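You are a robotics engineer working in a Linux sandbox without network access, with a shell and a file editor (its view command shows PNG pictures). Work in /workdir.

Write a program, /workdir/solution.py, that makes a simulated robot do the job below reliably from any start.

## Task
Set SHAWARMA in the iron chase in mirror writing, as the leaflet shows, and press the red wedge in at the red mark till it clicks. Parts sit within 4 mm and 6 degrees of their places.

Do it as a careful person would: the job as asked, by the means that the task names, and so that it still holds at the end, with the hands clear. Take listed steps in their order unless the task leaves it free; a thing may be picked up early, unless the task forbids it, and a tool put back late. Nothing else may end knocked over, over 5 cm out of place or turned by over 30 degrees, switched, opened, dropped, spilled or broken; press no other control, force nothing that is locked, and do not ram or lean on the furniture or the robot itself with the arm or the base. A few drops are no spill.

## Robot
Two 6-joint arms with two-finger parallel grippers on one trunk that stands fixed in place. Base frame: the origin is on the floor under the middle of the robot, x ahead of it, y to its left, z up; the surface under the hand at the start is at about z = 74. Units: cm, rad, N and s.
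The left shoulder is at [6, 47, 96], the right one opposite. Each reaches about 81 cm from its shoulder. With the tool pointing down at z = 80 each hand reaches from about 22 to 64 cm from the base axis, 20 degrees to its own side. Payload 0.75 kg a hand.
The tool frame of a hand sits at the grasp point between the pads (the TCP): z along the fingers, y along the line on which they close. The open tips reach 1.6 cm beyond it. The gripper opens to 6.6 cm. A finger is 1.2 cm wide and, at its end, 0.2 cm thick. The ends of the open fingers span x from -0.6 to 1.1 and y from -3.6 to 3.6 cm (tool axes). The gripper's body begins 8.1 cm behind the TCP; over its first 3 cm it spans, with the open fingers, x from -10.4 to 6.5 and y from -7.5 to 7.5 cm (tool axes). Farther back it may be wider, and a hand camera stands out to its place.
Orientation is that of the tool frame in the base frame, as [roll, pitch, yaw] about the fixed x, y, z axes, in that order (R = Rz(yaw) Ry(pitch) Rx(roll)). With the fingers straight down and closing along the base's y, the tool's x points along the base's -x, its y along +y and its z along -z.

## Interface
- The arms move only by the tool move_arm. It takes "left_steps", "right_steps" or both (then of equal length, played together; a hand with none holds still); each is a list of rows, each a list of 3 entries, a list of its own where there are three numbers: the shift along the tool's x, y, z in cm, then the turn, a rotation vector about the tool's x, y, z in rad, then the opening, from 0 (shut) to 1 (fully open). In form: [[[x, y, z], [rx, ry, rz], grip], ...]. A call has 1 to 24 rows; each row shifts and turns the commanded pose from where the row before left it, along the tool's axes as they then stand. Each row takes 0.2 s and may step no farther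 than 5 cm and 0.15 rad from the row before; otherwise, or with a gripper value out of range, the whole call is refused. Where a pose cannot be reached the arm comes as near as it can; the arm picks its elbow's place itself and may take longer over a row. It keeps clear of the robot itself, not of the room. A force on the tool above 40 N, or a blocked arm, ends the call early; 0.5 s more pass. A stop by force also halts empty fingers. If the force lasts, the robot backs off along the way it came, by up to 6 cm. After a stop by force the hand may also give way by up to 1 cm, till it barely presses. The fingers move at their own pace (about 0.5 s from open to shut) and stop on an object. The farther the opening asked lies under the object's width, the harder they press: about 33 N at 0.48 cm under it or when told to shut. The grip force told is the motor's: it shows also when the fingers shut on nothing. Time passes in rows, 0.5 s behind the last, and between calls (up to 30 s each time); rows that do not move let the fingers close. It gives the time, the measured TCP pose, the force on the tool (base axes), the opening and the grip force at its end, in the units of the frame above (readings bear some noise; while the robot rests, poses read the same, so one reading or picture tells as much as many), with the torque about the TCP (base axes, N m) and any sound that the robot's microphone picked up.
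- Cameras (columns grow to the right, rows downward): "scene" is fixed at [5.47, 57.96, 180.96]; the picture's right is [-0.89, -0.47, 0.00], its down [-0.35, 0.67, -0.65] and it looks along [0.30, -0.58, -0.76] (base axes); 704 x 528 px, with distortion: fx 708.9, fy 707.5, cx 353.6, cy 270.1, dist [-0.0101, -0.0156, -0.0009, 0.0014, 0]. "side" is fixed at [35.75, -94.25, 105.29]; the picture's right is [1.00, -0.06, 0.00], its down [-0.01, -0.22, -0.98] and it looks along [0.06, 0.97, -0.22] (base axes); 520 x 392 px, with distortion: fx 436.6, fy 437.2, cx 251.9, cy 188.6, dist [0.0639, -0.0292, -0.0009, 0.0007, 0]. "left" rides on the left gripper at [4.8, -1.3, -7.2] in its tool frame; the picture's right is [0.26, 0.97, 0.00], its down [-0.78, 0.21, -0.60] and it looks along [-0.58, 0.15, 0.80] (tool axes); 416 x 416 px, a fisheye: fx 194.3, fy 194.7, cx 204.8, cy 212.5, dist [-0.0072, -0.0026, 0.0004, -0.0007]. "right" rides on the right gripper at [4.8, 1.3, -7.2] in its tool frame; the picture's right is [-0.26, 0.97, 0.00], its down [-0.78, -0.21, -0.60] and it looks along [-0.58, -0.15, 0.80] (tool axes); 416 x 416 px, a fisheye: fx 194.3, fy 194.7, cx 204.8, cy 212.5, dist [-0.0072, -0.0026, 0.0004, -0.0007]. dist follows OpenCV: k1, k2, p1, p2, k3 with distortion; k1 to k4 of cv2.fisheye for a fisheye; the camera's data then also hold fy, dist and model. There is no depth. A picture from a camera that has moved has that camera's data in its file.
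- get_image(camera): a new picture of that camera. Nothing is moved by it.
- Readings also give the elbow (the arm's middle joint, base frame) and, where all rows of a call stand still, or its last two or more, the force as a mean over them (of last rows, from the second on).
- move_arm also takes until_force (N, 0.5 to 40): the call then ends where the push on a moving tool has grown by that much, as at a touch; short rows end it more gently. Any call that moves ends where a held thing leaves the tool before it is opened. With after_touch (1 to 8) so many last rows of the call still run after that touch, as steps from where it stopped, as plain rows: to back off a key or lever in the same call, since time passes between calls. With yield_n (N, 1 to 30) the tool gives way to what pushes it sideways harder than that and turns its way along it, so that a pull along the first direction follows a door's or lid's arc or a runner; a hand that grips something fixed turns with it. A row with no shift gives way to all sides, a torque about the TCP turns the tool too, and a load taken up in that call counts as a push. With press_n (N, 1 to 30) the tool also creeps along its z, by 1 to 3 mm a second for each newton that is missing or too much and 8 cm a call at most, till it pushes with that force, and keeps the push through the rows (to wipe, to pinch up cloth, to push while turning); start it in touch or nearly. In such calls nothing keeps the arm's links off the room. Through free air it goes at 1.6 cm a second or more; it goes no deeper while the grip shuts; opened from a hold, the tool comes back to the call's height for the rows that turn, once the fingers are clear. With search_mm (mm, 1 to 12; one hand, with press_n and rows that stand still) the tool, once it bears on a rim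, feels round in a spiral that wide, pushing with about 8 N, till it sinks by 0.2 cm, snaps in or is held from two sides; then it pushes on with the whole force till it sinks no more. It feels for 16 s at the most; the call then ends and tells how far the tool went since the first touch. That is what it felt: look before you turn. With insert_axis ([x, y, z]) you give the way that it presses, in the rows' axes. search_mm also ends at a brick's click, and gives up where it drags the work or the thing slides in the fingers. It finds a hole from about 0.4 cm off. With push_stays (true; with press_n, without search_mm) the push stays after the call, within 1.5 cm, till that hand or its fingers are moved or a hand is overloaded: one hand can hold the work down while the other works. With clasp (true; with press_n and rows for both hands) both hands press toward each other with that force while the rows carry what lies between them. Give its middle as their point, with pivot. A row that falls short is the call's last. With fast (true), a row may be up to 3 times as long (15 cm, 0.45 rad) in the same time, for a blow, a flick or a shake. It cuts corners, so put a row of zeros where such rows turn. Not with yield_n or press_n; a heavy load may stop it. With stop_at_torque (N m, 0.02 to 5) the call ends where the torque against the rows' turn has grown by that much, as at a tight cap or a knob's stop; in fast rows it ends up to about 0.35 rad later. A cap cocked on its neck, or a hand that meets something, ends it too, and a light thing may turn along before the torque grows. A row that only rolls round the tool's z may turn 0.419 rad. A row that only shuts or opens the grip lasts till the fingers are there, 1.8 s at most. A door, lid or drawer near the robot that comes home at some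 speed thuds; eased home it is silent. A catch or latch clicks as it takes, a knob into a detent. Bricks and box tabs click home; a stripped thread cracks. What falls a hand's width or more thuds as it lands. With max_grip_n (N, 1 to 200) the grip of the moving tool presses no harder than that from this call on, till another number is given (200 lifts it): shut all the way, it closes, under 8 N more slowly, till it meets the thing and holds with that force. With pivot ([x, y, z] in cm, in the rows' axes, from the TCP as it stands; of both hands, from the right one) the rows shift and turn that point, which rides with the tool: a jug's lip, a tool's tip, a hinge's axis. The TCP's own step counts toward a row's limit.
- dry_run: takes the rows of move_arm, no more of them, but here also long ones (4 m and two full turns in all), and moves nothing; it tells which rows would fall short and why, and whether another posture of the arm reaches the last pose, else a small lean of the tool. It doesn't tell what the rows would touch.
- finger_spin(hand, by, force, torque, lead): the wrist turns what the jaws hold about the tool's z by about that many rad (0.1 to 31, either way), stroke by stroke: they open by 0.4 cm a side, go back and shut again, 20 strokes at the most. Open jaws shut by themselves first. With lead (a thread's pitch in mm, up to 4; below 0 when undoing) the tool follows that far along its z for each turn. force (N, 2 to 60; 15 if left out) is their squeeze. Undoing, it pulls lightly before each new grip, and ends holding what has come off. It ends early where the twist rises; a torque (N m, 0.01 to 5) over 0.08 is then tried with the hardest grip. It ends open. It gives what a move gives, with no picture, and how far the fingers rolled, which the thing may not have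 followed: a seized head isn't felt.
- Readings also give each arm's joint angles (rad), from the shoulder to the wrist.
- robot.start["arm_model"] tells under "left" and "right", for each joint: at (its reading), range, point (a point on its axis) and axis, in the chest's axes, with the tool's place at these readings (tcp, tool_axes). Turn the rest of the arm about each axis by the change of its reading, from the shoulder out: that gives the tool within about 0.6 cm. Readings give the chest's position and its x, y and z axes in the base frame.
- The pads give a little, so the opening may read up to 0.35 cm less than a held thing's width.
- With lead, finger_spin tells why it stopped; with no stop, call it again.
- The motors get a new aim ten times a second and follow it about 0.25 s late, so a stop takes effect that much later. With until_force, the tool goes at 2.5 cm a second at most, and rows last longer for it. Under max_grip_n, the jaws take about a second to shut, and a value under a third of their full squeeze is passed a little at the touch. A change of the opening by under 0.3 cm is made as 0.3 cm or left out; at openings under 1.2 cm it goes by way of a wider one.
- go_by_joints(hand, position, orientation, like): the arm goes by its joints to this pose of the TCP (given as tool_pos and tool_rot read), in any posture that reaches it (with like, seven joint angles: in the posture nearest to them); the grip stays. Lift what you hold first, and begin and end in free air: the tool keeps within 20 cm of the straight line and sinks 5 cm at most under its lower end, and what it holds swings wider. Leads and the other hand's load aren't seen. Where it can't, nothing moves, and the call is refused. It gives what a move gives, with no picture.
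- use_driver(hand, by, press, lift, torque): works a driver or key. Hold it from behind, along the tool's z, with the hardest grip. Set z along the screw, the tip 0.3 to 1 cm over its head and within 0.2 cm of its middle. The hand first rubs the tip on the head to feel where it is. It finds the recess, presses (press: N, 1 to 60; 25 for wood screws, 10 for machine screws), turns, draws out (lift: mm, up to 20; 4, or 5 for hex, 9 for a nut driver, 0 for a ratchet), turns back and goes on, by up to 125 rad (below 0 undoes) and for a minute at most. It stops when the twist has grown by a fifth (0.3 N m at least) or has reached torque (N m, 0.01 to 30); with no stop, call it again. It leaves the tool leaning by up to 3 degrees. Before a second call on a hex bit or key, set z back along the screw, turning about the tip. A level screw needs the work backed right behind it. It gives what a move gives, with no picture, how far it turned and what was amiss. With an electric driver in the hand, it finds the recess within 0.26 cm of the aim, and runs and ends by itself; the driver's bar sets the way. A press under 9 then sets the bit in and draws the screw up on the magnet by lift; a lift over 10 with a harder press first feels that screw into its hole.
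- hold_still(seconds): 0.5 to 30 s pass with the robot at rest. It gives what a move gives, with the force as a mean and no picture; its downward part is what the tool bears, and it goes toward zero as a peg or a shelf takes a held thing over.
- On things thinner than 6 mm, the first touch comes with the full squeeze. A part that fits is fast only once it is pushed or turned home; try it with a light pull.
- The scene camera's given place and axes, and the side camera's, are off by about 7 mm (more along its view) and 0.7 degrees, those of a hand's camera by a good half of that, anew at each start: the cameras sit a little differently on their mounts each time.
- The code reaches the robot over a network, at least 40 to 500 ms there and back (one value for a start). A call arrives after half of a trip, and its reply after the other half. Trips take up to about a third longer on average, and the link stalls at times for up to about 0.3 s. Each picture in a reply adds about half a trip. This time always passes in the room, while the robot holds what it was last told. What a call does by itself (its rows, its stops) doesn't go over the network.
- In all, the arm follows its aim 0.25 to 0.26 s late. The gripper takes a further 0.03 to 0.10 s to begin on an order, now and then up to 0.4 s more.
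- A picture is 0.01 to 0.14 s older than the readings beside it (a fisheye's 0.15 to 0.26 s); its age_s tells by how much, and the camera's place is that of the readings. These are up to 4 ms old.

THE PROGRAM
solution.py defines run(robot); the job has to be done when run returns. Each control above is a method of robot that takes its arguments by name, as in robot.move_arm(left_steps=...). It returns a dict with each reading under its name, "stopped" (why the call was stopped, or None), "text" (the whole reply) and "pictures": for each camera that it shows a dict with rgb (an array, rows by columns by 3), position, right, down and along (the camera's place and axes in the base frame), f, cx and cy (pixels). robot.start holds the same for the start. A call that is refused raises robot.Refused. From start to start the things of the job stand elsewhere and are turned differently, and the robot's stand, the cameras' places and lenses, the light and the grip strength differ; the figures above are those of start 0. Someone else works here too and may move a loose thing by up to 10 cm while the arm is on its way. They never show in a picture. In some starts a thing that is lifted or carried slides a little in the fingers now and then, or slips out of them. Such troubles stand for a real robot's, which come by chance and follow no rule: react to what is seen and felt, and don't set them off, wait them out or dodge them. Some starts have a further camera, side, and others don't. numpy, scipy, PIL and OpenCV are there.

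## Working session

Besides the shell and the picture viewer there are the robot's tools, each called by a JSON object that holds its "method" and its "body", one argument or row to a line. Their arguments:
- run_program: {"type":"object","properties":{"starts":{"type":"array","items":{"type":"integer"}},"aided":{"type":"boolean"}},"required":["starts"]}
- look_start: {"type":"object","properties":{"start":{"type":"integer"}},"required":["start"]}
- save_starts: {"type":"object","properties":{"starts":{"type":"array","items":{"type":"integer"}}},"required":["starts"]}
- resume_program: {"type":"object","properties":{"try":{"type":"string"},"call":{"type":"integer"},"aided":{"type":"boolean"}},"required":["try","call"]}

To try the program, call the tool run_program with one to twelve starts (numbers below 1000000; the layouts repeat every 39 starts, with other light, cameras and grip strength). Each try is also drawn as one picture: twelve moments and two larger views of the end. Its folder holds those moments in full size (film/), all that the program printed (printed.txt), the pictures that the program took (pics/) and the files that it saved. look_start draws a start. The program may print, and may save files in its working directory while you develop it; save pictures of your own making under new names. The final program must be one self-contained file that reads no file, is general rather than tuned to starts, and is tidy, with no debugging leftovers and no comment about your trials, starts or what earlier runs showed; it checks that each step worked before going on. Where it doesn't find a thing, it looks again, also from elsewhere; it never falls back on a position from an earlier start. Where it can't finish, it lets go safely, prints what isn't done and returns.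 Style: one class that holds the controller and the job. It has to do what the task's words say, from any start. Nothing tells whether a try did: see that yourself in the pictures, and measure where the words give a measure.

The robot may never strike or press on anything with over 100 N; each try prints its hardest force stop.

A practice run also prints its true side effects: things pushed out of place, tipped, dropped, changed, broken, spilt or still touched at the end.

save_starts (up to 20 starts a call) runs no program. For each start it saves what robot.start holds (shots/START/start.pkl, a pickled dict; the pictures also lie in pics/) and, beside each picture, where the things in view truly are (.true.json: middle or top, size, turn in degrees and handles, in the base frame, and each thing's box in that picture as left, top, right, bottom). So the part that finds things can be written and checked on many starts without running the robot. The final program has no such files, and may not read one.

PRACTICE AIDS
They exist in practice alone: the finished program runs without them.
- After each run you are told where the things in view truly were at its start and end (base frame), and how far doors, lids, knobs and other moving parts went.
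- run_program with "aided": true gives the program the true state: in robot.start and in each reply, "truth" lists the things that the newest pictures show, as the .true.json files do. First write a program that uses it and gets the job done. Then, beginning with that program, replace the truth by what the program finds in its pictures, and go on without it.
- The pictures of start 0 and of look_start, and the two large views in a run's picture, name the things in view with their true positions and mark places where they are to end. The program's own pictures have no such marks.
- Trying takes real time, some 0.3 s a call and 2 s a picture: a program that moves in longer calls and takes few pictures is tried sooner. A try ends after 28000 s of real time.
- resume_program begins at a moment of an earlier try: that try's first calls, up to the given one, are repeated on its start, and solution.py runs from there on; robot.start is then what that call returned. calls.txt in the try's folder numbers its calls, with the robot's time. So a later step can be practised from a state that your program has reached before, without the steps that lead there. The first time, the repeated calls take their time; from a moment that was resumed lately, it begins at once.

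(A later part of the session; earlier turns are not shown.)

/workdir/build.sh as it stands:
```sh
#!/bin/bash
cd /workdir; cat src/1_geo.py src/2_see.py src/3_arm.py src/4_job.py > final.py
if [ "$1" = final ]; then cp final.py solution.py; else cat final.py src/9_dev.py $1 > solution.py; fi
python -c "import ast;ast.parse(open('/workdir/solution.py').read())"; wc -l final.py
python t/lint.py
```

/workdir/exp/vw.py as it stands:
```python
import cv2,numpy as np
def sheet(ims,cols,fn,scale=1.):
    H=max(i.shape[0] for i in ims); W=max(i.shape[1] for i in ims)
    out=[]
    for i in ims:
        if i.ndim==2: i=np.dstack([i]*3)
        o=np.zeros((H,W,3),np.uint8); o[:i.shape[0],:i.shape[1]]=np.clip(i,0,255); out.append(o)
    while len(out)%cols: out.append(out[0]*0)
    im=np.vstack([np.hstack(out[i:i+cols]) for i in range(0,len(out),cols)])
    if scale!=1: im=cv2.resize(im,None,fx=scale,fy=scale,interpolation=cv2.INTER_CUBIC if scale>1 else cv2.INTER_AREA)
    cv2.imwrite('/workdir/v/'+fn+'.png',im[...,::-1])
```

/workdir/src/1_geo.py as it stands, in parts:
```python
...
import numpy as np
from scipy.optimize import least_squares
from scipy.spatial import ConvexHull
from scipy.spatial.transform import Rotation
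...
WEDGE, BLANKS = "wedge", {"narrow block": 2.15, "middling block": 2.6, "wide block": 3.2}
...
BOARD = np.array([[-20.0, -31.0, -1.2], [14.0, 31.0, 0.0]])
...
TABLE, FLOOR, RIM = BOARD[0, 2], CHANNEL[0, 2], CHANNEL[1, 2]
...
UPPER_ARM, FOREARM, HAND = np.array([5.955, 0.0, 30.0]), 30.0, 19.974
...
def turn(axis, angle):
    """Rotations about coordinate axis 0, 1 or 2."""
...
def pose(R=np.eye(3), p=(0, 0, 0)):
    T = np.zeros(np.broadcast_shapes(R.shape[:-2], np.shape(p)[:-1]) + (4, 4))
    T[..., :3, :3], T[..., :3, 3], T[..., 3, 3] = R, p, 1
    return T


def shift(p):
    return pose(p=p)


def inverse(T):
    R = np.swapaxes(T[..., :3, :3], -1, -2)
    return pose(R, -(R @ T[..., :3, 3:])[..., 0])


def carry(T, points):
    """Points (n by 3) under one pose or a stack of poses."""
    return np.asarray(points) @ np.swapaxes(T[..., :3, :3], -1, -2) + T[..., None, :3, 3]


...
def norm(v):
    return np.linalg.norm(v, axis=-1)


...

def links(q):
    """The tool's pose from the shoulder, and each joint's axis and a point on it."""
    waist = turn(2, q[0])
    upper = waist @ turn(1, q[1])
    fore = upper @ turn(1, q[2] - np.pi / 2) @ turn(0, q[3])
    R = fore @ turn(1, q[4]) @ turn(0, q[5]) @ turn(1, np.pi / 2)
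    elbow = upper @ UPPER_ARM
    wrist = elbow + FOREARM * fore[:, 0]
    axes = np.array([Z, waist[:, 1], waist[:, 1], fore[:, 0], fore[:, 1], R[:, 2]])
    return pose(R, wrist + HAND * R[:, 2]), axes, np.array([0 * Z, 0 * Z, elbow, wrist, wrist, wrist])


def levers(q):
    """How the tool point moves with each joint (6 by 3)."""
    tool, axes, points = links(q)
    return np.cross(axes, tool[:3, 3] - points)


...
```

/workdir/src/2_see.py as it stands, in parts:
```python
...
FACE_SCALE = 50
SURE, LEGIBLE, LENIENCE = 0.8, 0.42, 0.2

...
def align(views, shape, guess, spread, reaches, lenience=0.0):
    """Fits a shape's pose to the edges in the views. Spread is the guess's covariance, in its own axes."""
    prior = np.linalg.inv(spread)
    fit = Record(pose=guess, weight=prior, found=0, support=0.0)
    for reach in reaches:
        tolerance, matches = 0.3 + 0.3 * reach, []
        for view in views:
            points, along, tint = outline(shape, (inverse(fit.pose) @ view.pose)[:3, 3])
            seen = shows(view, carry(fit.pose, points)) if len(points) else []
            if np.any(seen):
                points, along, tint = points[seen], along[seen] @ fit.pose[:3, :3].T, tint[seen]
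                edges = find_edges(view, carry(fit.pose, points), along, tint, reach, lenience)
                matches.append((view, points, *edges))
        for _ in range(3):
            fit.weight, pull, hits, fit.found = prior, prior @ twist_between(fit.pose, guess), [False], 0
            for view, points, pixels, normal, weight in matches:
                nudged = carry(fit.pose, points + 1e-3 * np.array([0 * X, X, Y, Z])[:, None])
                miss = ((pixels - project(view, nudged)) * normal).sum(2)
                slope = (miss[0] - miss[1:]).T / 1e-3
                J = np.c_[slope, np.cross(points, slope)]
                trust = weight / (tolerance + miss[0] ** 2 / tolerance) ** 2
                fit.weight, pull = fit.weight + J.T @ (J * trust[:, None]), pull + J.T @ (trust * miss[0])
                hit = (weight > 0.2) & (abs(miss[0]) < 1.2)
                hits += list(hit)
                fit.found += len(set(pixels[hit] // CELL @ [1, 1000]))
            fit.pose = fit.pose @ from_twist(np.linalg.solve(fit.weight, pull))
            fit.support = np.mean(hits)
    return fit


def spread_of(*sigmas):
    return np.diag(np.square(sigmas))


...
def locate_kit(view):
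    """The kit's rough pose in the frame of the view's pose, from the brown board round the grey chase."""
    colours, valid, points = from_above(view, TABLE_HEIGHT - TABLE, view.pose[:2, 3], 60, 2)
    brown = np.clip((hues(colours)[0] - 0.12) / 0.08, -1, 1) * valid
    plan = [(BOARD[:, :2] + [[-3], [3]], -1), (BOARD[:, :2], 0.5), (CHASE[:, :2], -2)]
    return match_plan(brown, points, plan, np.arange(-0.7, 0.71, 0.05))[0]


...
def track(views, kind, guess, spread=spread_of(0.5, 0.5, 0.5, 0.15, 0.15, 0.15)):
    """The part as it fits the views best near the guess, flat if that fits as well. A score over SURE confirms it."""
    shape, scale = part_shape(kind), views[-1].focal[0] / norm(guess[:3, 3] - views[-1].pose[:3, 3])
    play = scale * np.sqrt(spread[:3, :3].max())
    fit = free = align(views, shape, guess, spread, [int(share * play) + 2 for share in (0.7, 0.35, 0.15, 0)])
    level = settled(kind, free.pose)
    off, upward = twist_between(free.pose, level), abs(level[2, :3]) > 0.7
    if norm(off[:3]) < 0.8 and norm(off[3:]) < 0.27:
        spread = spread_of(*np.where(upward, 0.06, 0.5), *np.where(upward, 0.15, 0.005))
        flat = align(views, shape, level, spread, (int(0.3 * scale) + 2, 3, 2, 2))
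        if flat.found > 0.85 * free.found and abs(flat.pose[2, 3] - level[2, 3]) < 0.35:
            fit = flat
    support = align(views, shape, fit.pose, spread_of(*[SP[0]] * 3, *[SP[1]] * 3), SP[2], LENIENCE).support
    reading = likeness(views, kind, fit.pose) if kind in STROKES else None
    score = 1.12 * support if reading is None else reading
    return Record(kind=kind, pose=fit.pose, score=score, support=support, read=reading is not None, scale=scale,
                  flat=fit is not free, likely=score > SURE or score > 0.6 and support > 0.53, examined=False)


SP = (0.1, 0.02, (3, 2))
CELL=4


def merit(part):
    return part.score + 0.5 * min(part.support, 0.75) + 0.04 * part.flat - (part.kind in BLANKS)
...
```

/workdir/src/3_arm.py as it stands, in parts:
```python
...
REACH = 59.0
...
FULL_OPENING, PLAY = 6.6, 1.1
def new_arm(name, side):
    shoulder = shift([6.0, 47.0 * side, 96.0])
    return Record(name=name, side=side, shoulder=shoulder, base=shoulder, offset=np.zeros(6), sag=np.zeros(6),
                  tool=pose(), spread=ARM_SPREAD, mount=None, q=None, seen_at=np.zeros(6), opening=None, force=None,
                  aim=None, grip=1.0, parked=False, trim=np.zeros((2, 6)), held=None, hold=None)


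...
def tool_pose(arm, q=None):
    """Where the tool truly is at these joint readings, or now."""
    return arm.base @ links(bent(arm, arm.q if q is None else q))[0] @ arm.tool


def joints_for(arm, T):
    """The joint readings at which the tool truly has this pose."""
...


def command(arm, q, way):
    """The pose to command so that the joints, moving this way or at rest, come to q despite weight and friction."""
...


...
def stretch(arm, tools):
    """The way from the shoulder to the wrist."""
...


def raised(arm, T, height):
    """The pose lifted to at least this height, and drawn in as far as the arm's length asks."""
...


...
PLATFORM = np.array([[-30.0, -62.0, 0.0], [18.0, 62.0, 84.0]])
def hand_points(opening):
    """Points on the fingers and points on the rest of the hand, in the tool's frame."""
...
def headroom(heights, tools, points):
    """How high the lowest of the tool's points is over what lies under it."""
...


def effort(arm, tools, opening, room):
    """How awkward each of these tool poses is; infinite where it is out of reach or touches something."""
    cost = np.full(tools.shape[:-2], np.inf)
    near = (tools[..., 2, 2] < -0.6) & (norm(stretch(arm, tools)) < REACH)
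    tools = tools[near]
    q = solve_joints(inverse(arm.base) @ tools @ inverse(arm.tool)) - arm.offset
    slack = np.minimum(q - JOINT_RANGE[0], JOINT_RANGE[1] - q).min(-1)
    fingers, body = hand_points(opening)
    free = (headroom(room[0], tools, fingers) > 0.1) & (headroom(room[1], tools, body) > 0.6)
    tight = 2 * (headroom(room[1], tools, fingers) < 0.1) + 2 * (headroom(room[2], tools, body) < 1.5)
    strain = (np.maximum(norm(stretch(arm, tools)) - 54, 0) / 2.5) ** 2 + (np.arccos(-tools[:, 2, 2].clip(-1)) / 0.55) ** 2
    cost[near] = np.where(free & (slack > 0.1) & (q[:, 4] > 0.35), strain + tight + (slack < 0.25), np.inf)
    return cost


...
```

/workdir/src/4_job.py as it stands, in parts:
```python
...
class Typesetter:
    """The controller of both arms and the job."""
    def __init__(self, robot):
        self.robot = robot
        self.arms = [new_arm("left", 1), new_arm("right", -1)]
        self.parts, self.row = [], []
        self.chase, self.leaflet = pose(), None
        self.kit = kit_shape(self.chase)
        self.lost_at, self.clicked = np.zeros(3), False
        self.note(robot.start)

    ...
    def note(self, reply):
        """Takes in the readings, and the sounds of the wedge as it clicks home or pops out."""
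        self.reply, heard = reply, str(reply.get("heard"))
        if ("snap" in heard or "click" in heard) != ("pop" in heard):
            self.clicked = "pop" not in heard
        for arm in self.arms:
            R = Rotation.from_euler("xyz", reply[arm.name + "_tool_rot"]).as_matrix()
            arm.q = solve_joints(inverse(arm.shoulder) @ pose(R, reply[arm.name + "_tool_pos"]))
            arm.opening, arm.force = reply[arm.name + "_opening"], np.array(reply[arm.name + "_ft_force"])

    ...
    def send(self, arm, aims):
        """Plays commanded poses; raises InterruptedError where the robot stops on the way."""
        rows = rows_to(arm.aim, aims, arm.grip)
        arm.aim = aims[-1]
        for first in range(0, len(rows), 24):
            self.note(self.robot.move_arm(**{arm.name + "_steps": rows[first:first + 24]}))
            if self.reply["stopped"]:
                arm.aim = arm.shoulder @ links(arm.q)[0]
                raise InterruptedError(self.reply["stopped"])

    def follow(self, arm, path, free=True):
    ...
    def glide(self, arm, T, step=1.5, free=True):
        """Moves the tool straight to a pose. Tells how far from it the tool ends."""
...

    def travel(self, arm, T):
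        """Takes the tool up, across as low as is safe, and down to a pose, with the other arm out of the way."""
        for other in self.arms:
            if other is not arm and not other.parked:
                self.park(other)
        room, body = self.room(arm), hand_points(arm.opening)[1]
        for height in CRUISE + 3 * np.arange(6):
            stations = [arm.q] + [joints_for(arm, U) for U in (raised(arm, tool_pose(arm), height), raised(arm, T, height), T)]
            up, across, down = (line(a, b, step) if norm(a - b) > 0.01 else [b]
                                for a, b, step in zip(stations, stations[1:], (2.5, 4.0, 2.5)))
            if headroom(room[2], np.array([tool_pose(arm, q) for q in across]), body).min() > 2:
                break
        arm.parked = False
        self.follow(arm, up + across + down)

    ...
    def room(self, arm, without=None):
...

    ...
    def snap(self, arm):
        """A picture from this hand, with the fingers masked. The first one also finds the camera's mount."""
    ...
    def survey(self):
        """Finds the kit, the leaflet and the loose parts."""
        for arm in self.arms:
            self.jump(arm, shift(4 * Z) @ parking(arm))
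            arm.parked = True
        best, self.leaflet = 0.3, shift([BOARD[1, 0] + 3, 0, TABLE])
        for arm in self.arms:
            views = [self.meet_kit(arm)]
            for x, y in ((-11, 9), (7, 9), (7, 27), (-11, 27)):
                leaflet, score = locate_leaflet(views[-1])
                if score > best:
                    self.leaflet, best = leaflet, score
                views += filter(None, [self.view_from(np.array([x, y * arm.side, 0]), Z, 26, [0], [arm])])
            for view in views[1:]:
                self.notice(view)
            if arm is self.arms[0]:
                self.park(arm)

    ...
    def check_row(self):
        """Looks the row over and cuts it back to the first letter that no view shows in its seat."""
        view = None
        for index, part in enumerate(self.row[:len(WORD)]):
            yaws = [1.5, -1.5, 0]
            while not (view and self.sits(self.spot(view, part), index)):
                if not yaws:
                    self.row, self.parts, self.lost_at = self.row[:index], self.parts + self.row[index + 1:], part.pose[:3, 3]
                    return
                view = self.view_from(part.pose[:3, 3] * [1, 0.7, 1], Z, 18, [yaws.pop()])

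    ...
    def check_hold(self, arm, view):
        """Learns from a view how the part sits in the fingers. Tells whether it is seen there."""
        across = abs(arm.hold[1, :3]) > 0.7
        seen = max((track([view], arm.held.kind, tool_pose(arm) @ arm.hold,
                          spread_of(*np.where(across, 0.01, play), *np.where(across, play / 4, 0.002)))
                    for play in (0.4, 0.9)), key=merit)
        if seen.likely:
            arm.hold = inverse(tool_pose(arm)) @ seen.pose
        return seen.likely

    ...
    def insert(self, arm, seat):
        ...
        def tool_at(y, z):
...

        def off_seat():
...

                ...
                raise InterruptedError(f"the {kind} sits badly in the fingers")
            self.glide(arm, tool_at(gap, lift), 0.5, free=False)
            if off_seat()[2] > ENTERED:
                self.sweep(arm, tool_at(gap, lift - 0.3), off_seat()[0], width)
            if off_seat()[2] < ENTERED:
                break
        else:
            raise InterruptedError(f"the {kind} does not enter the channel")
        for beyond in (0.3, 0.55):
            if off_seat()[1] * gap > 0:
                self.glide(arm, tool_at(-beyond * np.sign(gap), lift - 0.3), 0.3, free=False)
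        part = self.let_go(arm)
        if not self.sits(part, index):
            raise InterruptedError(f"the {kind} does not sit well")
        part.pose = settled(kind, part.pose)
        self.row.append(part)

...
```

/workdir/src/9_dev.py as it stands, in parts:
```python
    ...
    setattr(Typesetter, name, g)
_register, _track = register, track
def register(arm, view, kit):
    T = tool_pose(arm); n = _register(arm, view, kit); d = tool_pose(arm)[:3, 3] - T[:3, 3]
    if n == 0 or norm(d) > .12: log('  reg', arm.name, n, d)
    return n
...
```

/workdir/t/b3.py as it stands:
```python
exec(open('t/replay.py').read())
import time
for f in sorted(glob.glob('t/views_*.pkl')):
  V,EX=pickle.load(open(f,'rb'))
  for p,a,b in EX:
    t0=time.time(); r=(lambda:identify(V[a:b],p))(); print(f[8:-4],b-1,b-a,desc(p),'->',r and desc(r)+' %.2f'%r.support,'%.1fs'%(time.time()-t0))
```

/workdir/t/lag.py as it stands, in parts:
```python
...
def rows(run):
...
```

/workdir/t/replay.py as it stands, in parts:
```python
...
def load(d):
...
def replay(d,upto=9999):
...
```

```bash
cd /workdir && python - <<'E'
def edit(p, *pairs):
    s=open(p).read()
    for a,b in pairs:
        assert s.count(a)==1,(p,a,s.count(a)); s=s.replace(a,b)
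    open(p,'w').write(s)
s=open('src/1_geo.py').read()
edit('src/1_geo.py',("from scipy.optimize import least_squares\n",""),
(s[s.index("def links(q):"):s.index("def levers(q):")],'''def links(q):
    """The tool's pose from the shoulder, and each joint's axis and a point on it."""
    waist = turn(2, q[..., 0])
    upper = waist @ turn(1, q[..., 1])
    fore = upper @ turn(1, q[..., 2] - np.pi / 2) @ turn(0, q[..., 3])
    R = fore @ turn(1, q[..., 4]) @ turn(0, q[..., 5]) @ turn(1, np.pi / 2)
    elbow = upper @ UPPER_ARM
    wrist = elbow + FOREARM * fore[..., 0]
    axes = np.array([waist[..., 2], waist[..., 1], waist[..., 1], fore[..., 0], fore[..., 1], R[..., 2]])
    return pose(R, wrist + HAND * R[..., 2]), axes, np.array([0 * elbow, 0 * elbow, elbow, wrist, wrist, wrist])


'''))
edit('src/2_see.py',
("SP = (0.1, 0.02, (3, 2))\nCELL=4\n\n\n",""),
("spread_of(*[SP[0]] * 3, *[SP[1]] * 3), SP[2], LENIENCE)","spread_of(*[0.1] * 3, *[0.02] * 3), (3, 2), lenience=0.2)"),
("SURE, LEGIBLE, LENIENCE = 0.8, 0.42, 0.2","SURE, LEGIBLE = 0.8, 0.42"),
("pixels[hit] // CELL @ [1, 1000]","map(tuple, pixels[hit] // 3)"),
('''    """Fits a shape's pose to the edges in the views. Spread is the guess's covariance, in its own axes."""
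''','''    """Fits a shape's pose to the edges in the views. Spread is the guess's covariance, in its own axes.

    The fit tells how many distinct bits of edge it has found, and what share of its outline they support.
    """
'''))
edit('src/3_arm.py',
("opening=None, force=None,\n                  aim=None,","opening=None,\n                  aim=None,"),
('''def effort(arm, tools, opening, room):''','''def near_robot(arm, q, opening):
    """Whether the hand, going by these joint readings, is where the robot keeps it off its own platform."""
    points = carry(arm.shoulder @ links(q)[0], np.vstack(hand_points(opening)))
    return (points < PLATFORM[1] + [0.7, np.inf, 1.5]).all(-1).any(-1)


def effort(arm, tools, opening, room):'''),
('''    tight = 2 * (headroom(room[1], tools, fingers) < 0.1) + 2 * (headroom(room[2], tools, body) < 1.5)
    strain = (np.maximum(norm(stretch(arm, tools)) - 54, 0) / 2.5) ** 2 + (np.arccos(-tools[:, 2, 2].clip(-1)) / 0.55) ** 2
    cost[near] = np.where(free & (slack > 0.1) & (q[:, 4] > 0.35), strain + tight + (slack < 0.25), np.inf)
''','''    free &= (slack > 0.1) & (q[:, 4] > 0.35) & ~near_robot(arm, q, opening)
    tight = 2 * (headroom(room[1], tools, fingers) < 0.1) + 2 * (headroom(room[2], tools, body) < 1.5)
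    strain = np.interp(norm(stretch(arm, tools)), [53, 55, 56.5, REACH], [0, 0.2, 1, 9])
    lean = np.arccos(-tools[:, 2, 2].clip(-1))
    cost[near] = np.where(free, strain + (lean / 0.55) ** 2 + tight + (slack < 0.25), np.inf)
'''))
edit('src/4_job.py',
("self.chase, self.leaflet = pose(), None","self.chase, self.leaflet = pose(), shift([BOARD[1, 0] + 3, 0, TABLE])"),
("best, self.leaflet = 0.3, shift([BOARD[1, 0] + 3, 0, TABLE])","best = 0.3"),
('''arm.opening, arm.force = reply[arm.name + "_opening"], np.array(reply[arm.name + "_ft_force"])''','''arm.opening = reply[arm.name + "_opening"]'''),
('''        self.reply, heard = reply, str(reply.get("heard"))
''','''        heard = str(reply.get("heard"))
'''),
('''where the robot stops on the way."""''','''where the robot stops on the way or falls short."""'''),
('''            self.note(self.robot.move_arm(**{arm.name + "_steps": rows[first:first + 24]}))
            if self.reply["stopped"]:
                arm.aim = arm.shoulder @ links(arm.q)[0]
                raise InterruptedError(self.reply["stopped"])
''','''            reply = self.robot.move_arm(**{arm.name + "_steps": rows[first:first + 24]})
            self.note(reply)
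            if reply["stopped"]:
                arm.aim = arm.shoulder @ links(arm.q)[0]
                raise InterruptedError(reply["stopped"])
            if "out of reach" in reply["text"]:
                arm.aim = command(arm, arm.q, 0)
                raise InterruptedError(f"the {arm.name} arm falls short")
'''),
('''            stations = [arm.q] + [joints_for(arm, U) for U in (raised(arm, tool_pose(arm), height), raised(arm, T, height), T)]
''','''            tops = [raised(arm, end, height) for end in (tool_pose(arm), T)]
            stations = [arm.q] + [joints_for(arm, station) for station in tops + [T]]
'''),
('''            if headroom(room[2], np.array([tool_pose(arm, q) for q in across]), body).min() > 2:
                break
''','''            tools = np.array([tool_pose(arm, q) for q in across])
            if headroom(room[2], tools, body).min() > 2 and not near_robot(arm, np.array(across), FULL_OPENING).any():
                break
'''),
('''        across = abs(arm.hold[1, :3]) > 0.7
''','''        across, swivel = abs(arm.hold[1, :3]) > 0.7, 0.025 if arm.held.kind == WEDGE else 0.25
'''),
("np.where(across, play / 4, 0.002)","np.where(across, play * swivel, 0.002)"),
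('''        for beyond in (0.3, 0.55):
            if off_seat()[1] * gap > 0:
                self.glide(arm, tool_at(-beyond * np.sign(gap), lift - 0.3), 0.3, free=False)
''','''        for beyond in (0.3, 0.55):
            self.glide(arm, tool_at(-beyond * np.sign(gap), lift - 0.3), 0.3, free=False)
            if off_seat()[1] * np.sign(gap) < 0.08:
                break
'''),
('''                    self.row, self.parts, self.lost_at = self.row[:index], self.parts + self.row[index + 1:], part.pose[:3, 3]
''','''                    self.parts += self.row[index + 1:]
                    self.row, self.lost_at = self.row[:index], part.pose[:3, 3]
'''))
edit('src/9_dev.py',("_register, _track = register, track","""_note = Typesetter.note
def note(s, reply):
    _note(s, reply); s.reply = reply
    for a in s.arms: a.force = np.array(reply[a.name + '_ft_force'])
Typesetter.note = note
_register, _track = register, track"""),
("if n == 0 or norm(d) > .12:","if n == 0 or norm(d) > .12 or sys._getframe(1).f_code.co_name == 'meet_kit':"))
E
cat > t/ed.py <<'E'
def edit(p, *pairs):
    s=open(p).read()
    for a,b in pairs:
        assert s.count(a)==1,(p,a,s.count(a)); s=s.replace(a,b)
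    open(p,'w').write(s)
E
./build.sh; cat > t/r8.py <<'E'
exec(open('t/replay.py').read())
for r in sorted(glob.glob('runs/01[256]*')):
    d=r[5:]; start,tape,F=load(d)
    k=0; out=[]; last=None; seen=set()
    for n,rep in tape:
        if n=='get_image':
            nm=list(rep['pictures'])[0]
            if nm not in seen:
                seen.add(nm); rep['pictures'][nm]['rgb']=cv2.imread(F[k])[...,::-1]
                s=Typesetter(Record(start=last,get_image=lambda camera:rep)); arm=s.arms[nm=='right']
                v=s.snap(arm); arm.base=inverse(locate_kit(v))@arm.base; out.append(_register(arm,v,s.kit))
            k+=1
        elif not isinstance(rep,str): last=rep
    print(d,out)
E
python t/r8.py
```

```text
1380 final.py
long [1253]
012_start0 [216, 233]
012_start3 [224, 185]
012_start5 [208, 232]
015_start0 [215, 232]
015_start26 [234, 187]
015_start27 [224, 222]
015_start34 [217, 214]
015_start37 [230, 217]
015_start9 [233, 236]
016_start10 [225, 229]
016_start14 [217, 220]
016_start2 [226, 224]
016_start31 [228, 230]
016_start36 [211, 218]
016_start6 [236, 247]
```

```bash
cd /workdir && (python t/c2.py 2>&1 | tail -4 | cut -c1-200) & (cd /workdir && python t/b3.py | cut -c1-220); wait
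```

```text
015_start0 51 2 A@[  6.06 -32.83   0.5 ] yaw-13 t24 s0.88/0.00 NF -> A@[  6.04 -32.79   0.61] yaw-11 t25 s0.95/0.92 NF 0.92 1.5s
015_start0 81 2 wedge@[  2.01 -26.62   0.93] yaw-38 t4 s0.88/0.00 NF -> wedge@[  1.95 -26.8    1.04] yaw-35 t0 s0.86/0.77 0.77 1.2s
015_start26 20 2 middling block@[ 16.96 -11.31   0.1 ] yaw59 t90 s1.15/0.00 -> middling block@[ 16.83 -11.18   0.3 ] yaw-43 t90 s0.90/0.80 0.80 3.9s
015_start26 25 2 wide block@[ 16.82 -11.28   0.43] yaw-129 t84 s1.16/0.00 NF -> middling block@[ 16.94 -11.16   0.18] yaw-21 t90 s1.01/0.90 0.90 3.3s
015_start26 32 2 middling block@[-10.15 -13.93   1.3 ] yaw-49 t90 s0.94/0.00 -> A@[-10.19 -13.91   1.29] yaw62 t90 s0.94/0.79 0.79 1.7s
015_start26 37 2 narrow block@[-10.02 -14.     1.08] yaw62 t0 s0.88/0.00 -> A@[-10.16 -13.9    1.3 ] yaw50 t90 s0.92/0.82 0.82 1.6s
015_start26 41 2 middling block@[-10.1  -13.95   1.3 ] yaw-116 t90 s0.90/0.00 -> A@[-10.15 -13.91   1.33] yaw46 t90 s0.91/0.83 0.83 2.7s
015_start26 68 2 M@[ 14.97 -29.02   0.49] yaw59 t24 s0.93/0.00 NF -> M@[ 14.85 -29.14   0.9 ] yaw62 t27 s0.91/0.88 NF 0.88 1.1s
015_start26 71 2 M@[ 14.95 -29.14   0.76] yaw60 t18 s0.97/0.00 NF -> M@[ 14.89 -29.12   0.85] yaw62 t27 s0.90/0.88 NF 0.88 2.1s
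015_start26 74 2 M@[ 14.99 -29.17   0.83] yaw60 t18 s0.96/0.00 NF -> M@[ 14.84 -29.1    0.94] yaw62 t27 s0.90/0.83 NF 0.83 0.9s
015_start26 77 2 M@[ 14.99 -29.16   0.87] yaw60 t18 s0.97/0.00 NF -> M@[ 14.87 -29.1    0.9 ] yaw62 t27 s0.90/0.88 NF 0.88 1.2s
015_start26 80 2 M@[ 15.02 -29.2    0.93] yaw62 t21 s0.97/0.00 NF -> M@[ 14.87 -29.12   0.89] yaw62 t27 s0.91/0.89 NF 0.89 1.9s
015_start26 83 2 M@[ 14.84 -29.14   0.78] yaw61 t27 s0.93/0.00 NF -> M@[ 14.89 -29.09   0.99] yaw62 t27 s0.90/0.88 NF 0.88 1.8s
015_start26 86 2 M@[ 15.01 -29.19   0.91] yaw61 t19 s0.97/0.00 NF -> M@[ 14.85 -29.1    0.92] yaw62 t27 s0.90/0.84 NF 0.84 1.4s
015_start26 89 2 M@[ 15.   -29.22   0.95] yaw62 t21 s0.97/0.00 NF -> M@[ 14.87 -29.09   0.89] yaw62 t27 s0.91/0.90 NF 0.90 3.4s
015_start26 95 2 M@[-12.35 -10.12   1.17] yaw149 t2 s0.97/0.00 NF -> M@[-12.4  -10.13   1.08] yaw149 t0 s0.93/0.88 0.88 0.8s
015_start26 119 2 wedge@[-0.03 10.51  2.02] yaw-90 t10 s1.03/0.00 NF -> wedge@[ 0.01 10.47  2.39] yaw-91 t0 s0.82/0.73 0.73 2.5s
015_start27 12 2 middling block@[-14.22  34.11  -0.54] yaw144 t112 s0.92/0.00 NF -> S@[-13.8   33.89  -0.26] yaw-34 t90 s0.90/0.91 0.91 2.1s
015_start27 20 2 S@[-11.69   4.42   1.31] yaw-145 t44 s0.83/0.00 NF -> S@[-10.06   5.98   1.01] yaw44 t90 s0.95/0.80 0.80 1.5s
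015_start27 52 2 narrow block@[ -3.11 -34.76  -0.12] yaw-94 t90 s1.21/0.00 -> R@[ -3.11 -34.69  -0.04] yaw105 t90 s0.84/0.94 0.94 2.8s
015_start27 61 4 middling block@[-11.76  -7.92   1.11] yaw179 t90 s0.91/0.00 NF -> narrow block@[-11.9   -7.94   1.22] yaw-90 t180 s1.03/0.92 0.92 3.0s
015_start27 64 2 narrow block@[-11.9   -7.98   1.08] yaw14 t90 s0.83/0.00 -> narrow block@[-11.91  -7.89   1.21] yaw90 t180 s0.94/0.84 0.84 1.6s
015_start27 70 4 middling block@[-11.8   -7.81   1.64] yaw-1 t87 s0.90/0.00 NF -> narrow block@[-11.92  -7.96   1.21] yaw-90 t180 s1.00/0.89 0.89 3.1s
015_start27 74 2 middling block@[-12.17  -6.91   2.22] yaw91 t103 s0.84/0.00 NF -> narrow block@[-11.91  -7.94   1.2 ] yaw125 t90 s1.02/0.91 0.91 2.4s
015_start27 85 4 narrow block@[ 12.54 -30.25   1.62] yaw179 t81 s1.04/0.00 NF -> None 5.6s
015_start27 93 4 middling block@[-11.76  -8.08   1.1 ] yaw-178 t93 s0.91/0.00 NF -> narrow block@[-11.9   -7.96   1.22] yaw-90 t180 s0.98/0.88 0.88 4.1s
015_start27 96 2 narrow block@[-11.88  -7.99   1.08] yaw-26 t90 s0.86/0.00 -> narrow block@[-11.9   -7.92   1.24] yaw90 t180 s0.97/0.87 0.87 0.7s
015_start27 111 4 wide block@[ 12.38 -30.11   2.02] yaw-0 t94 s1.01/0.00 NF -> None 4.6s
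015_start34 28 2 W@[ 0.06 32.71  0.49] yaw-9 t25 s0.91/0.00 NF -> W@[ 0.15 32.68  0.53] yaw-9 t26 s0.95/0.82 NF 0.82 1.9s
015_start34 55 2 wedge@[17.44 -3.16 -0.39] yaw11 t72 s1.00/0.00 NF -> wedge@[17.23 -3.21 -0.2 ] yaw2 t70 s0.98/0.87 NF 0.87 2.1s
015_start34 61 2 wedge@[-15.91   7.79   0.8 ] yaw-84 t90 s0.62/0.00 -> wedge@[-15.95   7.79   0.78] yaw117 t90 s1.00/0.89 0.89 2.6s
015_start37 19 2 middling block@[-10.9   33.68  -0.11] yaw111 t49 s1.12/0.00 NF -> S@[-10.81  33.36  -0.22] yaw92 t90 s0.93/0.90 0.90 2.2s
015_start37 159 2 wedge@[  8.44 -33.52  -0.4 ] yaw108 t90 s0.96/0.00 -> wedge@[  8.39 -33.37  -0.32] yaw67 t90 s1.02/0.91 0.91 1.5s
015_start37 165 2 wedge@[-13.91  -7.85   0.41] yaw-158 t94 s1.00/0.00 NF -> wedge@[-14.01  -8.09   0.84] yaw51 t90 s1.05/0.94 0.94 2.0s
015_start9 18 4 H@[-14.36   4.93   1.27] yaw5 t47 s0.97/0.00 NF -> H@[-13.66   4.34   1.11] yaw174 t0 s0.95/0.79 0.79 5.6s
016_start10 28 2 wide block@[ 14.9 -26.1   0.7] yaw-18 t39 s0.85/0.76 NF -> A@[ 14.91 -26.16   0.62] yaw-83 t30 s0.97/0.80 NF 0.80 0.9s
016_start10 46 2 R@[ -5.71 -21.98   1.14] yaw-161 t10 s0.95/0.97 NF -> R@[ -5.57 -21.92   1.1 ] yaw-160 t0 s0.96/0.82 0.82 0.3s
016_start10 56 2 A@[-17.97   3.38   1.03] yaw-2 t8 s0.96/0.80 NF -> A@[-17.95   3.48   1.07] yaw-3 t0 s0.96/0.89 0.89 1.8s
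016_start14 11 2 S@[ 2.79 32.12  0.47] yaw-180 t30 s0.92/0.89 NF -> S@[ 2.75 32.05  0.7 ] yaw-180 t32 s0.94/0.83 NF 0.83 2.2s
016_start14 50 2 M@[ -2.97 -33.24   0.38] yaw-131 t19 s0.90/0.81 NF -> M@[ -3.1  -33.14   0.52] yaw-131 t18 s0.92/0.92 NF 0.92 1.6s
016_start2 20 2 wide block@[14.57 -3.43  1.43] yaw68 t29 s0.95/0.85 NF -> W@[15.01 -3.35  0.74] yaw-114 t26 s0.89/0.85 NF 0.85 3.0s
016_start2 22 2 middling block@[  2.98 -33.63   0.1 ] yaw-85 t90 s1.08/0.96 -> A@[  3.01 -33.53   0.19] yaw74 t90 s0.92/0.97 0.97 2.0s
016_start2 44 2 M@[ -1.47 -23.26   0.97] yaw-170 t12 s0.94/0.98 NF -> M@[ -1.26 -23.33   1.14] yaw-170 t0 s0.92/0.86 0.86 1.3s
016_start31 11 2 S@[-2.83 17.05  1.19] yaw16 t16 s0.97/0.99 NF -> S@[-2.62 16.91  1.11] yaw16 t0 s0.96/0.80 0.80 1.1s
016_start31 26 2 A@[15.2  -5.8   0.44] yaw-65 t28 s0.87/0.84 NF -> A@[15.02 -5.85  0.84] yaw-66 t27 s0.94/0.82 NF 0.82 0.9s
016_start31 56 2 wide block@[-0.73 -1.73  3.51] yaw-176 t99 s1.01/0.91 NF -> W@[ 0.03 -2.67  2.3 ] yaw-90 t0 s0.96/0.80 0.80 2.5s
016_start31 63 2 A@[-11.89  -7.79   1.23] yaw0 t5 s0.97/0.99 NF -> A@[-11.84  -7.84   1.07] yaw1 t0 s0.97/0.86 0.86 0.9s
016_start31 87 2 wedge@[  3.64 -34.76  -0.92] yaw-72 t73 s1.04/0.93 NF -> wedge@[  3.58 -34.4   -0.35] yaw65 t90 s1.02/0.91 0.91 1.1s
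016_start36 16 2 narrow block@[  4.42 -34.78  -0.12] yaw-95 t90 s1.09/0.98 -> H@[  4.46 -34.58   0.05] yaw86 t90 s0.88/0.90 0.90 2.7s
016_start6 21 2 H@[-15.56  16.3    0.88] yaw78 t10 s0.94/0.97 NF -> H@[-15.52  16.02   1.06] yaw78 t0 s0.96/0.76 0.76 1.5s
016_start6 27 2 wide block@[ 2.44 33.63 -0.48] yaw101 t97 s1.11/1.00 NF -> A@[ 2.43 33.29  0.09] yaw-97 t90 s0.95/0.91 0.91 2.2s
016_start6 29 2 middling block@[15.44 -4.38  0.34] yaw-146 t93 s0.96/0.86 NF -> W@[15.24 -3.79  0.86] yaw45 t22 s0.95/0.85 NF 0.85 0.9s
016_start6 36 2 A@[-17.58 -20.44   0.82] yaw10 t13 s0.97/0.98 NF -> A@[-17.44 -20.69   1.12] yaw10 t0 s0.96/0.89 0.89 0.8s
016_start6 79 2 wedge@[-15.97   8.05   1.  ] yaw90 t3 s1.08/0.96 NF -> wedge@[-16.01   7.94   1.04] yaw89 t0 s1.06/0.95 0.95 1.7s
 [-0.344 -0.143 -0.067 -3.821  0.     0.86  14.116 26.   ]
 [ 0.044 -0.014 -0.006 -0.006  0.     0.941 22.64  68.   ]
 [ 0.121  0.092  0.08   1.025  0.     1.101 38.11  90.   ]
 [ 0.137  0.097  0.104  1.043  0.     1.103 40.261 90.   ]]
```

{"method": "run_program", "body": {
  "starts": [4,8,15,21,22,27],
  "aided": true
}}

```text
start 4: the program ran to its end; ended at 646 s after 255 calls; force stops 0; side effects: none; picture: runs/018_start4/film.png
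truly, at the start (base frame, cm): letter s block middle [52.9, 22.0, 76.3], turned 100.0 degrees; letter h block middle [27.6, -2.9, 76.3], turned 63.0 degrees; letter a block middle [53.6, -7.7, 76.3], turned -57.0 degrees; letter w block middle [33.6, 15.0, 76.3], turned 169.0 degrees; letter a block middle [42.8, 19.8, 76.3], turned -2.0 degrees; letter r block middle [31.3, -30.3, 75.8], turned -131.0 degrees; letter m block middle [31.2, 7.7, 76.3], turned 43.0 degrees; letter a block middle [27.2, 20.0, 76.3], turned 100.0 degrees; red wedge middle [56.2, -21.6, 77.1], turned -11.0 degrees; letter e block middle [30.5, 2.0, 76.3], turned -85.0 degrees; iron chase middle [43.5, 2.0, 76.3], turned -90.0 degrees; type kit board middle [40.5, 2.0, 74.6], turned -90.0 degrees; letter n block middle [48.0, 28.0, 76.3], turned -97.0 degrees
truly, at the end (base frame, cm): letter s block middle [43.5, -8.4, 77.5], turned 90.0 degrees; letter h block middle [43.5, -6.2, 77.5], turned -90.0 degrees; letter a block middle [43.6, -3.7, 77.5], turned -90.0 degrees; letter w block middle [43.5, -0.7, 77.5], turned -90.0 degrees; letter a block middle [43.6, 2.3, 77.5], turned -90.0 degrees; letter r block middle [43.5, 4.7, 77.5], turned -90.0 degrees; letter m block middle [43.6, 7.3, 77.5], turned -90.0 degrees; letter a block middle [43.6, 10.1, 77.5], turned -90.0 degrees; red wedge middle [43.5, 12.5, 78.3], turned -90.0 degrees; blue tape gun middle [39.9, 62.9, 76.9], turned 10.0 degrees; letter n block middle [48.0, 28.0, 76.3], turned -97.0 degrees; address label middle [58.0, 76.5, 81.5], turned -90.0 degrees; label feeder middle [60.6, 76.5, 77.7], turned -90.0 degrees
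While setting the H: the H is not where it was
SHAWARMA is set and the wedge has clicked home.

start 8: the program ran to its end; ended at 689 s after 295 calls; force stops 0; side effects: none; picture: runs/018_start8/film.png
truly, at the start (base frame, cm): letter s block middle [27.9, 39.7, 75.0], turned 16.0 degrees; letter h block middle [47.2, -6.7, 76.3], turned -73.0 degrees; letter a block middle [30.3, -5.7, 76.3], turned 174.0 degrees; letter w block middle [21.9, -4.0, 76.3], turned 25.0 degrees; letter a block middle [49.0, 5.9, 76.3], turned -51.0 degrees; letter r block middle [49.6, -18.6, 76.3], turned -36.0 degrees; letter m block middle [23.0, -22.1, 76.3], turned -82.0 degrees; letter a block middle [52.0, 15.5, 76.3], turned -74.0 degrees; red wedge middle [45.4, -1.3, 77.1], turned 25.0 degrees; iron chase middle [38.5, 7.0, 76.3], turned -90.0 degrees; letter e block middle [25.5, 7.0, 76.3], turned -85.0 degrees; type kit board middle [35.5, 7.0, 74.6], turned -90.0 degrees; letter n block middle [43.0, 33.0, 76.3], turned -97.0 degrees; type leaflet middle [70.2, 2.4, 87.3], turned -93.0 degrees
truly, at the end (base frame, cm): letter s block middle [38.5, -3.4, 77.5], turned -90.0 degrees; letter h block middle [38.6, -1.2, 77.5], turned -90.0 degrees; letter a block middle [38.5, 1.3, 77.5], turned -90.0 degrees; letter w block middle [38.5, 4.3, 77.5], turned -90.0 degrees; letter a block middle [38.6, 7.3, 77.5], turned -90.0 degrees; letter r block middle [38.6, 9.7, 77.5], turned -90.0 degrees; letter m block middle [38.6, 12.3, 77.5], turned -90.0 degrees; letter a block middle [38.6, 15.1, 77.5], turned -90.0 degrees; red wedge middle [38.5, 17.4, 78.3], turned 90.0 degrees; blue tape gun middle [34.9, 67.9, 76.9], turned 10.0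 degrees; letter n block middle [43.0, 33.0, 76.3], turned -97.0 degrees; address label middle [53.0, 81.5, 81.5], turned -90.0 degrees; label feeder middle [55.6, 81.5, 77.7], turned -90.0 degrees
While setting the A: the A is not where it was
SHAWARMA is set and the wedge has clicked home.

start 15: the program ran to its end; ended at 884 s after 386 calls; force stops 0; side effects: none; picture: runs/018_start15/film.png
truly, at the start (base frame, cm): letter s block middle [43.4, 26.3, 76.3], turned 122.0 degrees; letter h block middle [52.0, 18.2, 76.3], turned -160.0 degrees; letter a block middle [25.0, -5.8, 76.3], turned 6.0 degrees; letter w block middle [41.8, -14.3, 76.3], turned -71.0 degrees; letter a block middle [53.6, 7.8, 75.9], turned -122.0 degrees; letter r block middle [26.2, 1.4, 76.3], turned -123.0 degrees; letter m block middle [30.9, -11.6, 76.3], turned 43.0 degrees; letter a block middle [20.2, 27.6, 76.3], turned 144.0 degrees; red wedge middle [51.4, -22.6, 77.1], turned 18.0 degrees; iron chase middle [38.5, 7.0, 76.3], turned -90.0 degrees; letter e block middle [25.5, 7.0, 76.3], turned -85.0 degrees; type kit board middle [35.5, 7.0, 74.6], turned -90.0 degrees; letter n block middle [43.0, 33.0, 76.3], turned -97.0 degrees; type leaflet middle [69.5, 15.1, 87.3], turned -86.0 degrees
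truly, at the end (base frame, cm): letter s block middle [38.6, -3.4, 77.5], turned -90.0 degrees; letter h block middle [38.6, -1.2, 77.5], turned 90.0 degrees; letter a block middle [38.5, 1.3, 77.5], turned -90.0 degrees; letter w block middle [38.5, 4.3, 77.5], turned -90.0 degrees; letter a block middle [38.6, 7.3, 77.5], turned -90.0 degrees; letter r block middle [38.6, 9.7, 77.5], turned -90.0 degrees; letter m block middle [38.6, 12.3, 77.5], turned -90.0 degrees; letter a block middle [38.5, 15.1, 77.5], turned -90.0 degrees; red wedge middle [38.5, 17.5, 78.3], turned 91.0 degrees; blue tape gun middle [34.9, 67.9, 76.9], turned 10.0 degrees; letter n block middle [43.0, 33.0, 76.3], turned -97.0 degrees; address label middle [53.0, 81.5, 81.5], turned -90.0 degrees
While setting the A: no grasp reaches the A
SHAWARMA is set and the wedge has clicked home.

start 21: the program ran to its end; ended at 577 s after 243 calls; force stops 0; side effects: none; picture: runs/018_start21/film.png
truly, at the start (base frame, cm): letter s block middle [30.7, 20.4, 76.3], turned 95.0 degrees; letter h block middle [22.6, -32.0, 76.3], turned -145.0 degrees; letter a block middle [53.2, -24.1, 76.1], turned 116.0 degrees; letter w block middle [48.5, -4.1, 76.3], turned 29.0 degrees; letter a block middle [36.8, 13.3, 76.3], turned -178.0 degrees; letter r block middle [37.0, -28.0, 76.3], turned 43.0 degrees; letter m block middle [32.1, -40.7, 75.1], turned -87.0 degrees; letter a block middle [48.2, 4.6, 76.3], turned -126.0 degrees; red wedge middle [51.7, -38.1, 77.1], turned 162.0 degrees; letter e block middle [25.5, -8.0, 76.3], turned -85.0 degrees; iron chase middle [38.5, -8.0, 76.3], turned -90.0 degrees; type kit board middle [35.5, -8.0, 74.6],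 turned -90.0 degrees; letter n block middle [43.0, 18.0, 76.3], turned -97.0 degrees
truly, at the end (base frame, cm): letter s block middle [38.5, -18.4, 77.5], turned 90.0 degrees; letter h block middle [38.5, -16.2, 77.5], turned -90.0 degrees; letter a block middle [38.5, -13.7, 77.5], turned -90.0 degrees; letter w block middle [38.5, -10.7, 77.5], turned -90.0 degrees; letter a block middle [38.6, 0.1, 77.5], turned -90.0 degrees; letter r block middle [38.6, -5.3, 77.5], turned -90.0 degrees; letter m block middle [38.5, -2.7, 77.5], turned -90.0 degrees; letter a block middle [38.5, -7.7, 77.5], turned -90.0 degrees; red wedge middle [38.5, 2.5, 78.3], turned -91.0 degrees; blue tape gun middle [34.9, 52.9, 76.9], turned 10.0 degrees; address label middle [53.0, 66.5, 81.5], turned -90.0 degrees; label feeder middle [55.6, 66.5, 77.7], turned -90.0 degrees; order carton right wall middle [33.0, 81.0, 74.4], turned to 2.0 degrees (shut 90.0, open 0.0); order carton right bottom flap middle [24.5, 81.0, 74.4], turned to -0.0 degrees (shut 90.0, open 0.0); letter n block middle [43.0, 18.0, 76.3], turned -97.0 degrees; order carton right top flap middle [41.5, 81.0, 74.4], turned to -0.0 degrees (shut 90.0, open 0.0)
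truly, parts that move: order carton right wall turns from 90 (shut) to 0 (open) degrees: 2 at the start, 2 to 2 on the way, 2 at the end; order carton right bottom flap turns from 90 (shut) to 0 (open) degrees: -0 at the start, -0 to -0 on the way, -0 at the end; order carton right top flap turns from 90 (shut) to 0 (open) degrees: -0 at the start, -0 to -0 on the way, -0 at the end; order carton back wall turns from 90 (shut) to 0 (open) degrees: 178 at the start, 178 to 178 on the way, 178 at the end
SHAWARMA is set and the wedge has clicked home.

start 22: the program ran to its end; ended at 596 s after 274 calls; force stops 0; side effects: none; picture: runs/018_start22/film.png
truly, at the start (base frame, cm): letter s block middle [46.9, 42.9, 76.3], turned -2.0 degrees; letter h block middle [35.1, 7.4, 76.3], turned -163.0 degrees; letter a block middle [55.5, -1.4, 76.3], turned -160.0 degrees; letter w block middle [31.6, 41.6, 76.3], turned -166.0 degrees; letter a block middle [53.6, 11.7, 76.3], turned -131.0 degrees; letter r block middle [45.5, -5.9, 76.3], turned 128.0 degrees; letter m block middle [44.5, -20.7, 75.8], turned 170.0 degrees; letter a block middle [24.7, 9.6, 76.3], turned 27.0 degrees; red wedge middle [52.8, -12.1, 77.1], turned 100.0 degrees; letter e block middle [30.5, 12.0, 76.3], turned -85.0 degrees; iron chase middle [43.5, 12.0, 76.3], turned -90.0 degrees; type kit board middle [40.5, 12.0, 74.6], turned -90.0 degrees
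truly, at the end (base frame, cm): letter s block middle [43.6, 1.6, 77.5], turned -90.0 degrees; letter h block middle [43.6, 3.8, 77.5], turned -90.0 degrees; letter a block middle [43.6, 12.3, 77.5], turned -90.0 degrees; letter w block middle [43.6, 9.3, 77.5], turned -90.0 degrees; letter a block middle [43.6, 6.3, 77.5], turned -90.0 degrees; letter r block middle [43.5, 14.7, 77.5], turned -90.0 degrees; letter m block middle [43.6, 17.3, 77.5], turned -90.0 degrees; letter a block middle [43.6, 20.1, 77.5], turned -89.0 degrees; red wedge middle [43.6, 22.4, 78.3], turned 91.0 degrees; letter n block middle [48.0, 38.0, 76.3], turned -97.0 degrees; blue tape gun middle [39.9, 72.9, 76.9], turned 10.0 degrees; letter e block middle [30.5, 12.0, 76.3], turned -85.0 degrees
SHAWARMA is set and the wedge has clicked home.

start 27: the program ran to its end; ended at 809 s after 322 calls; force stops 0; side effects: none; picture: runs/018_start27/film.png
truly, at the start (base frame, cm): letter s block middle [29.7, 35.9, 75.0], turned -34.0 degrees; letter h block middle [55.1, -20.1, 76.3], turned 162.0 degrees; letter a block middle [51.7, 7.5, 76.3], turned -163.0 degrees; letter w block middle [35.8, 18.4, 76.3], turned 54.0 degrees; letter a block middle [28.8, 15.5, 76.3], turned 46.0 degrees; letter r block middle [40.4, -32.7, 75.1], turned 25.0 degrees; letter m block middle [52.0, -12.8, 76.3], turned -80.0 degrees; letter a block middle [39.5, 32.6, 76.3], turned 71.0 degrees; red wedge middle [52.0, -27.5, 77.1], turned 38.0 degrees; letter e block middle [30.5, 2.0, 76.3], turned -85.0 degrees; iron chase middle [43.5, 2.0, 76.3], turned -90.0 degrees; type kit board middle [40.5, 2.0, 74.6], turned -90.0 degrees; letter n block middle [48.0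, 28.0, 76.3], turned -97.0 degrees
truly, at the end (base frame, cm): letter s block middle [43.5, -8.4, 77.5], turned -90.0 degrees; letter h block middle [43.5, -6.2, 77.5], turned -90.0 degrees; letter a block middle [43.5, -3.7, 77.5], turned -90.0 degrees; letter w block middle [43.6, -0.7, 77.5], turned -90.0 degrees; letter a block middle [43.5, 2.3, 77.5], turned -90.0 degrees; letter r block middle [43.5, 4.7, 77.5], turned -90.0 degrees; letter m block middle [43.6, 7.3, 77.5], turned -90.0 degrees; letter a block middle [43.6, 10.1, 77.5], turned -90.0 degrees; red wedge middle [43.5, 12.5, 78.3], turned -90.0 degrees; blue tape gun middle [39.9, 62.9, 76.9], turned 10.0 degrees; letter n block middle [48.0, 28.0, 76.3], turned -97.0 degrees; address label middle [58.0, 76.5, 81.5], turned -90.0 degrees; label feeder middle [60.6, 76.5, 77.7], turned -90.0 degrees
SHAWARMA is set and the wedge has clicked home.
```

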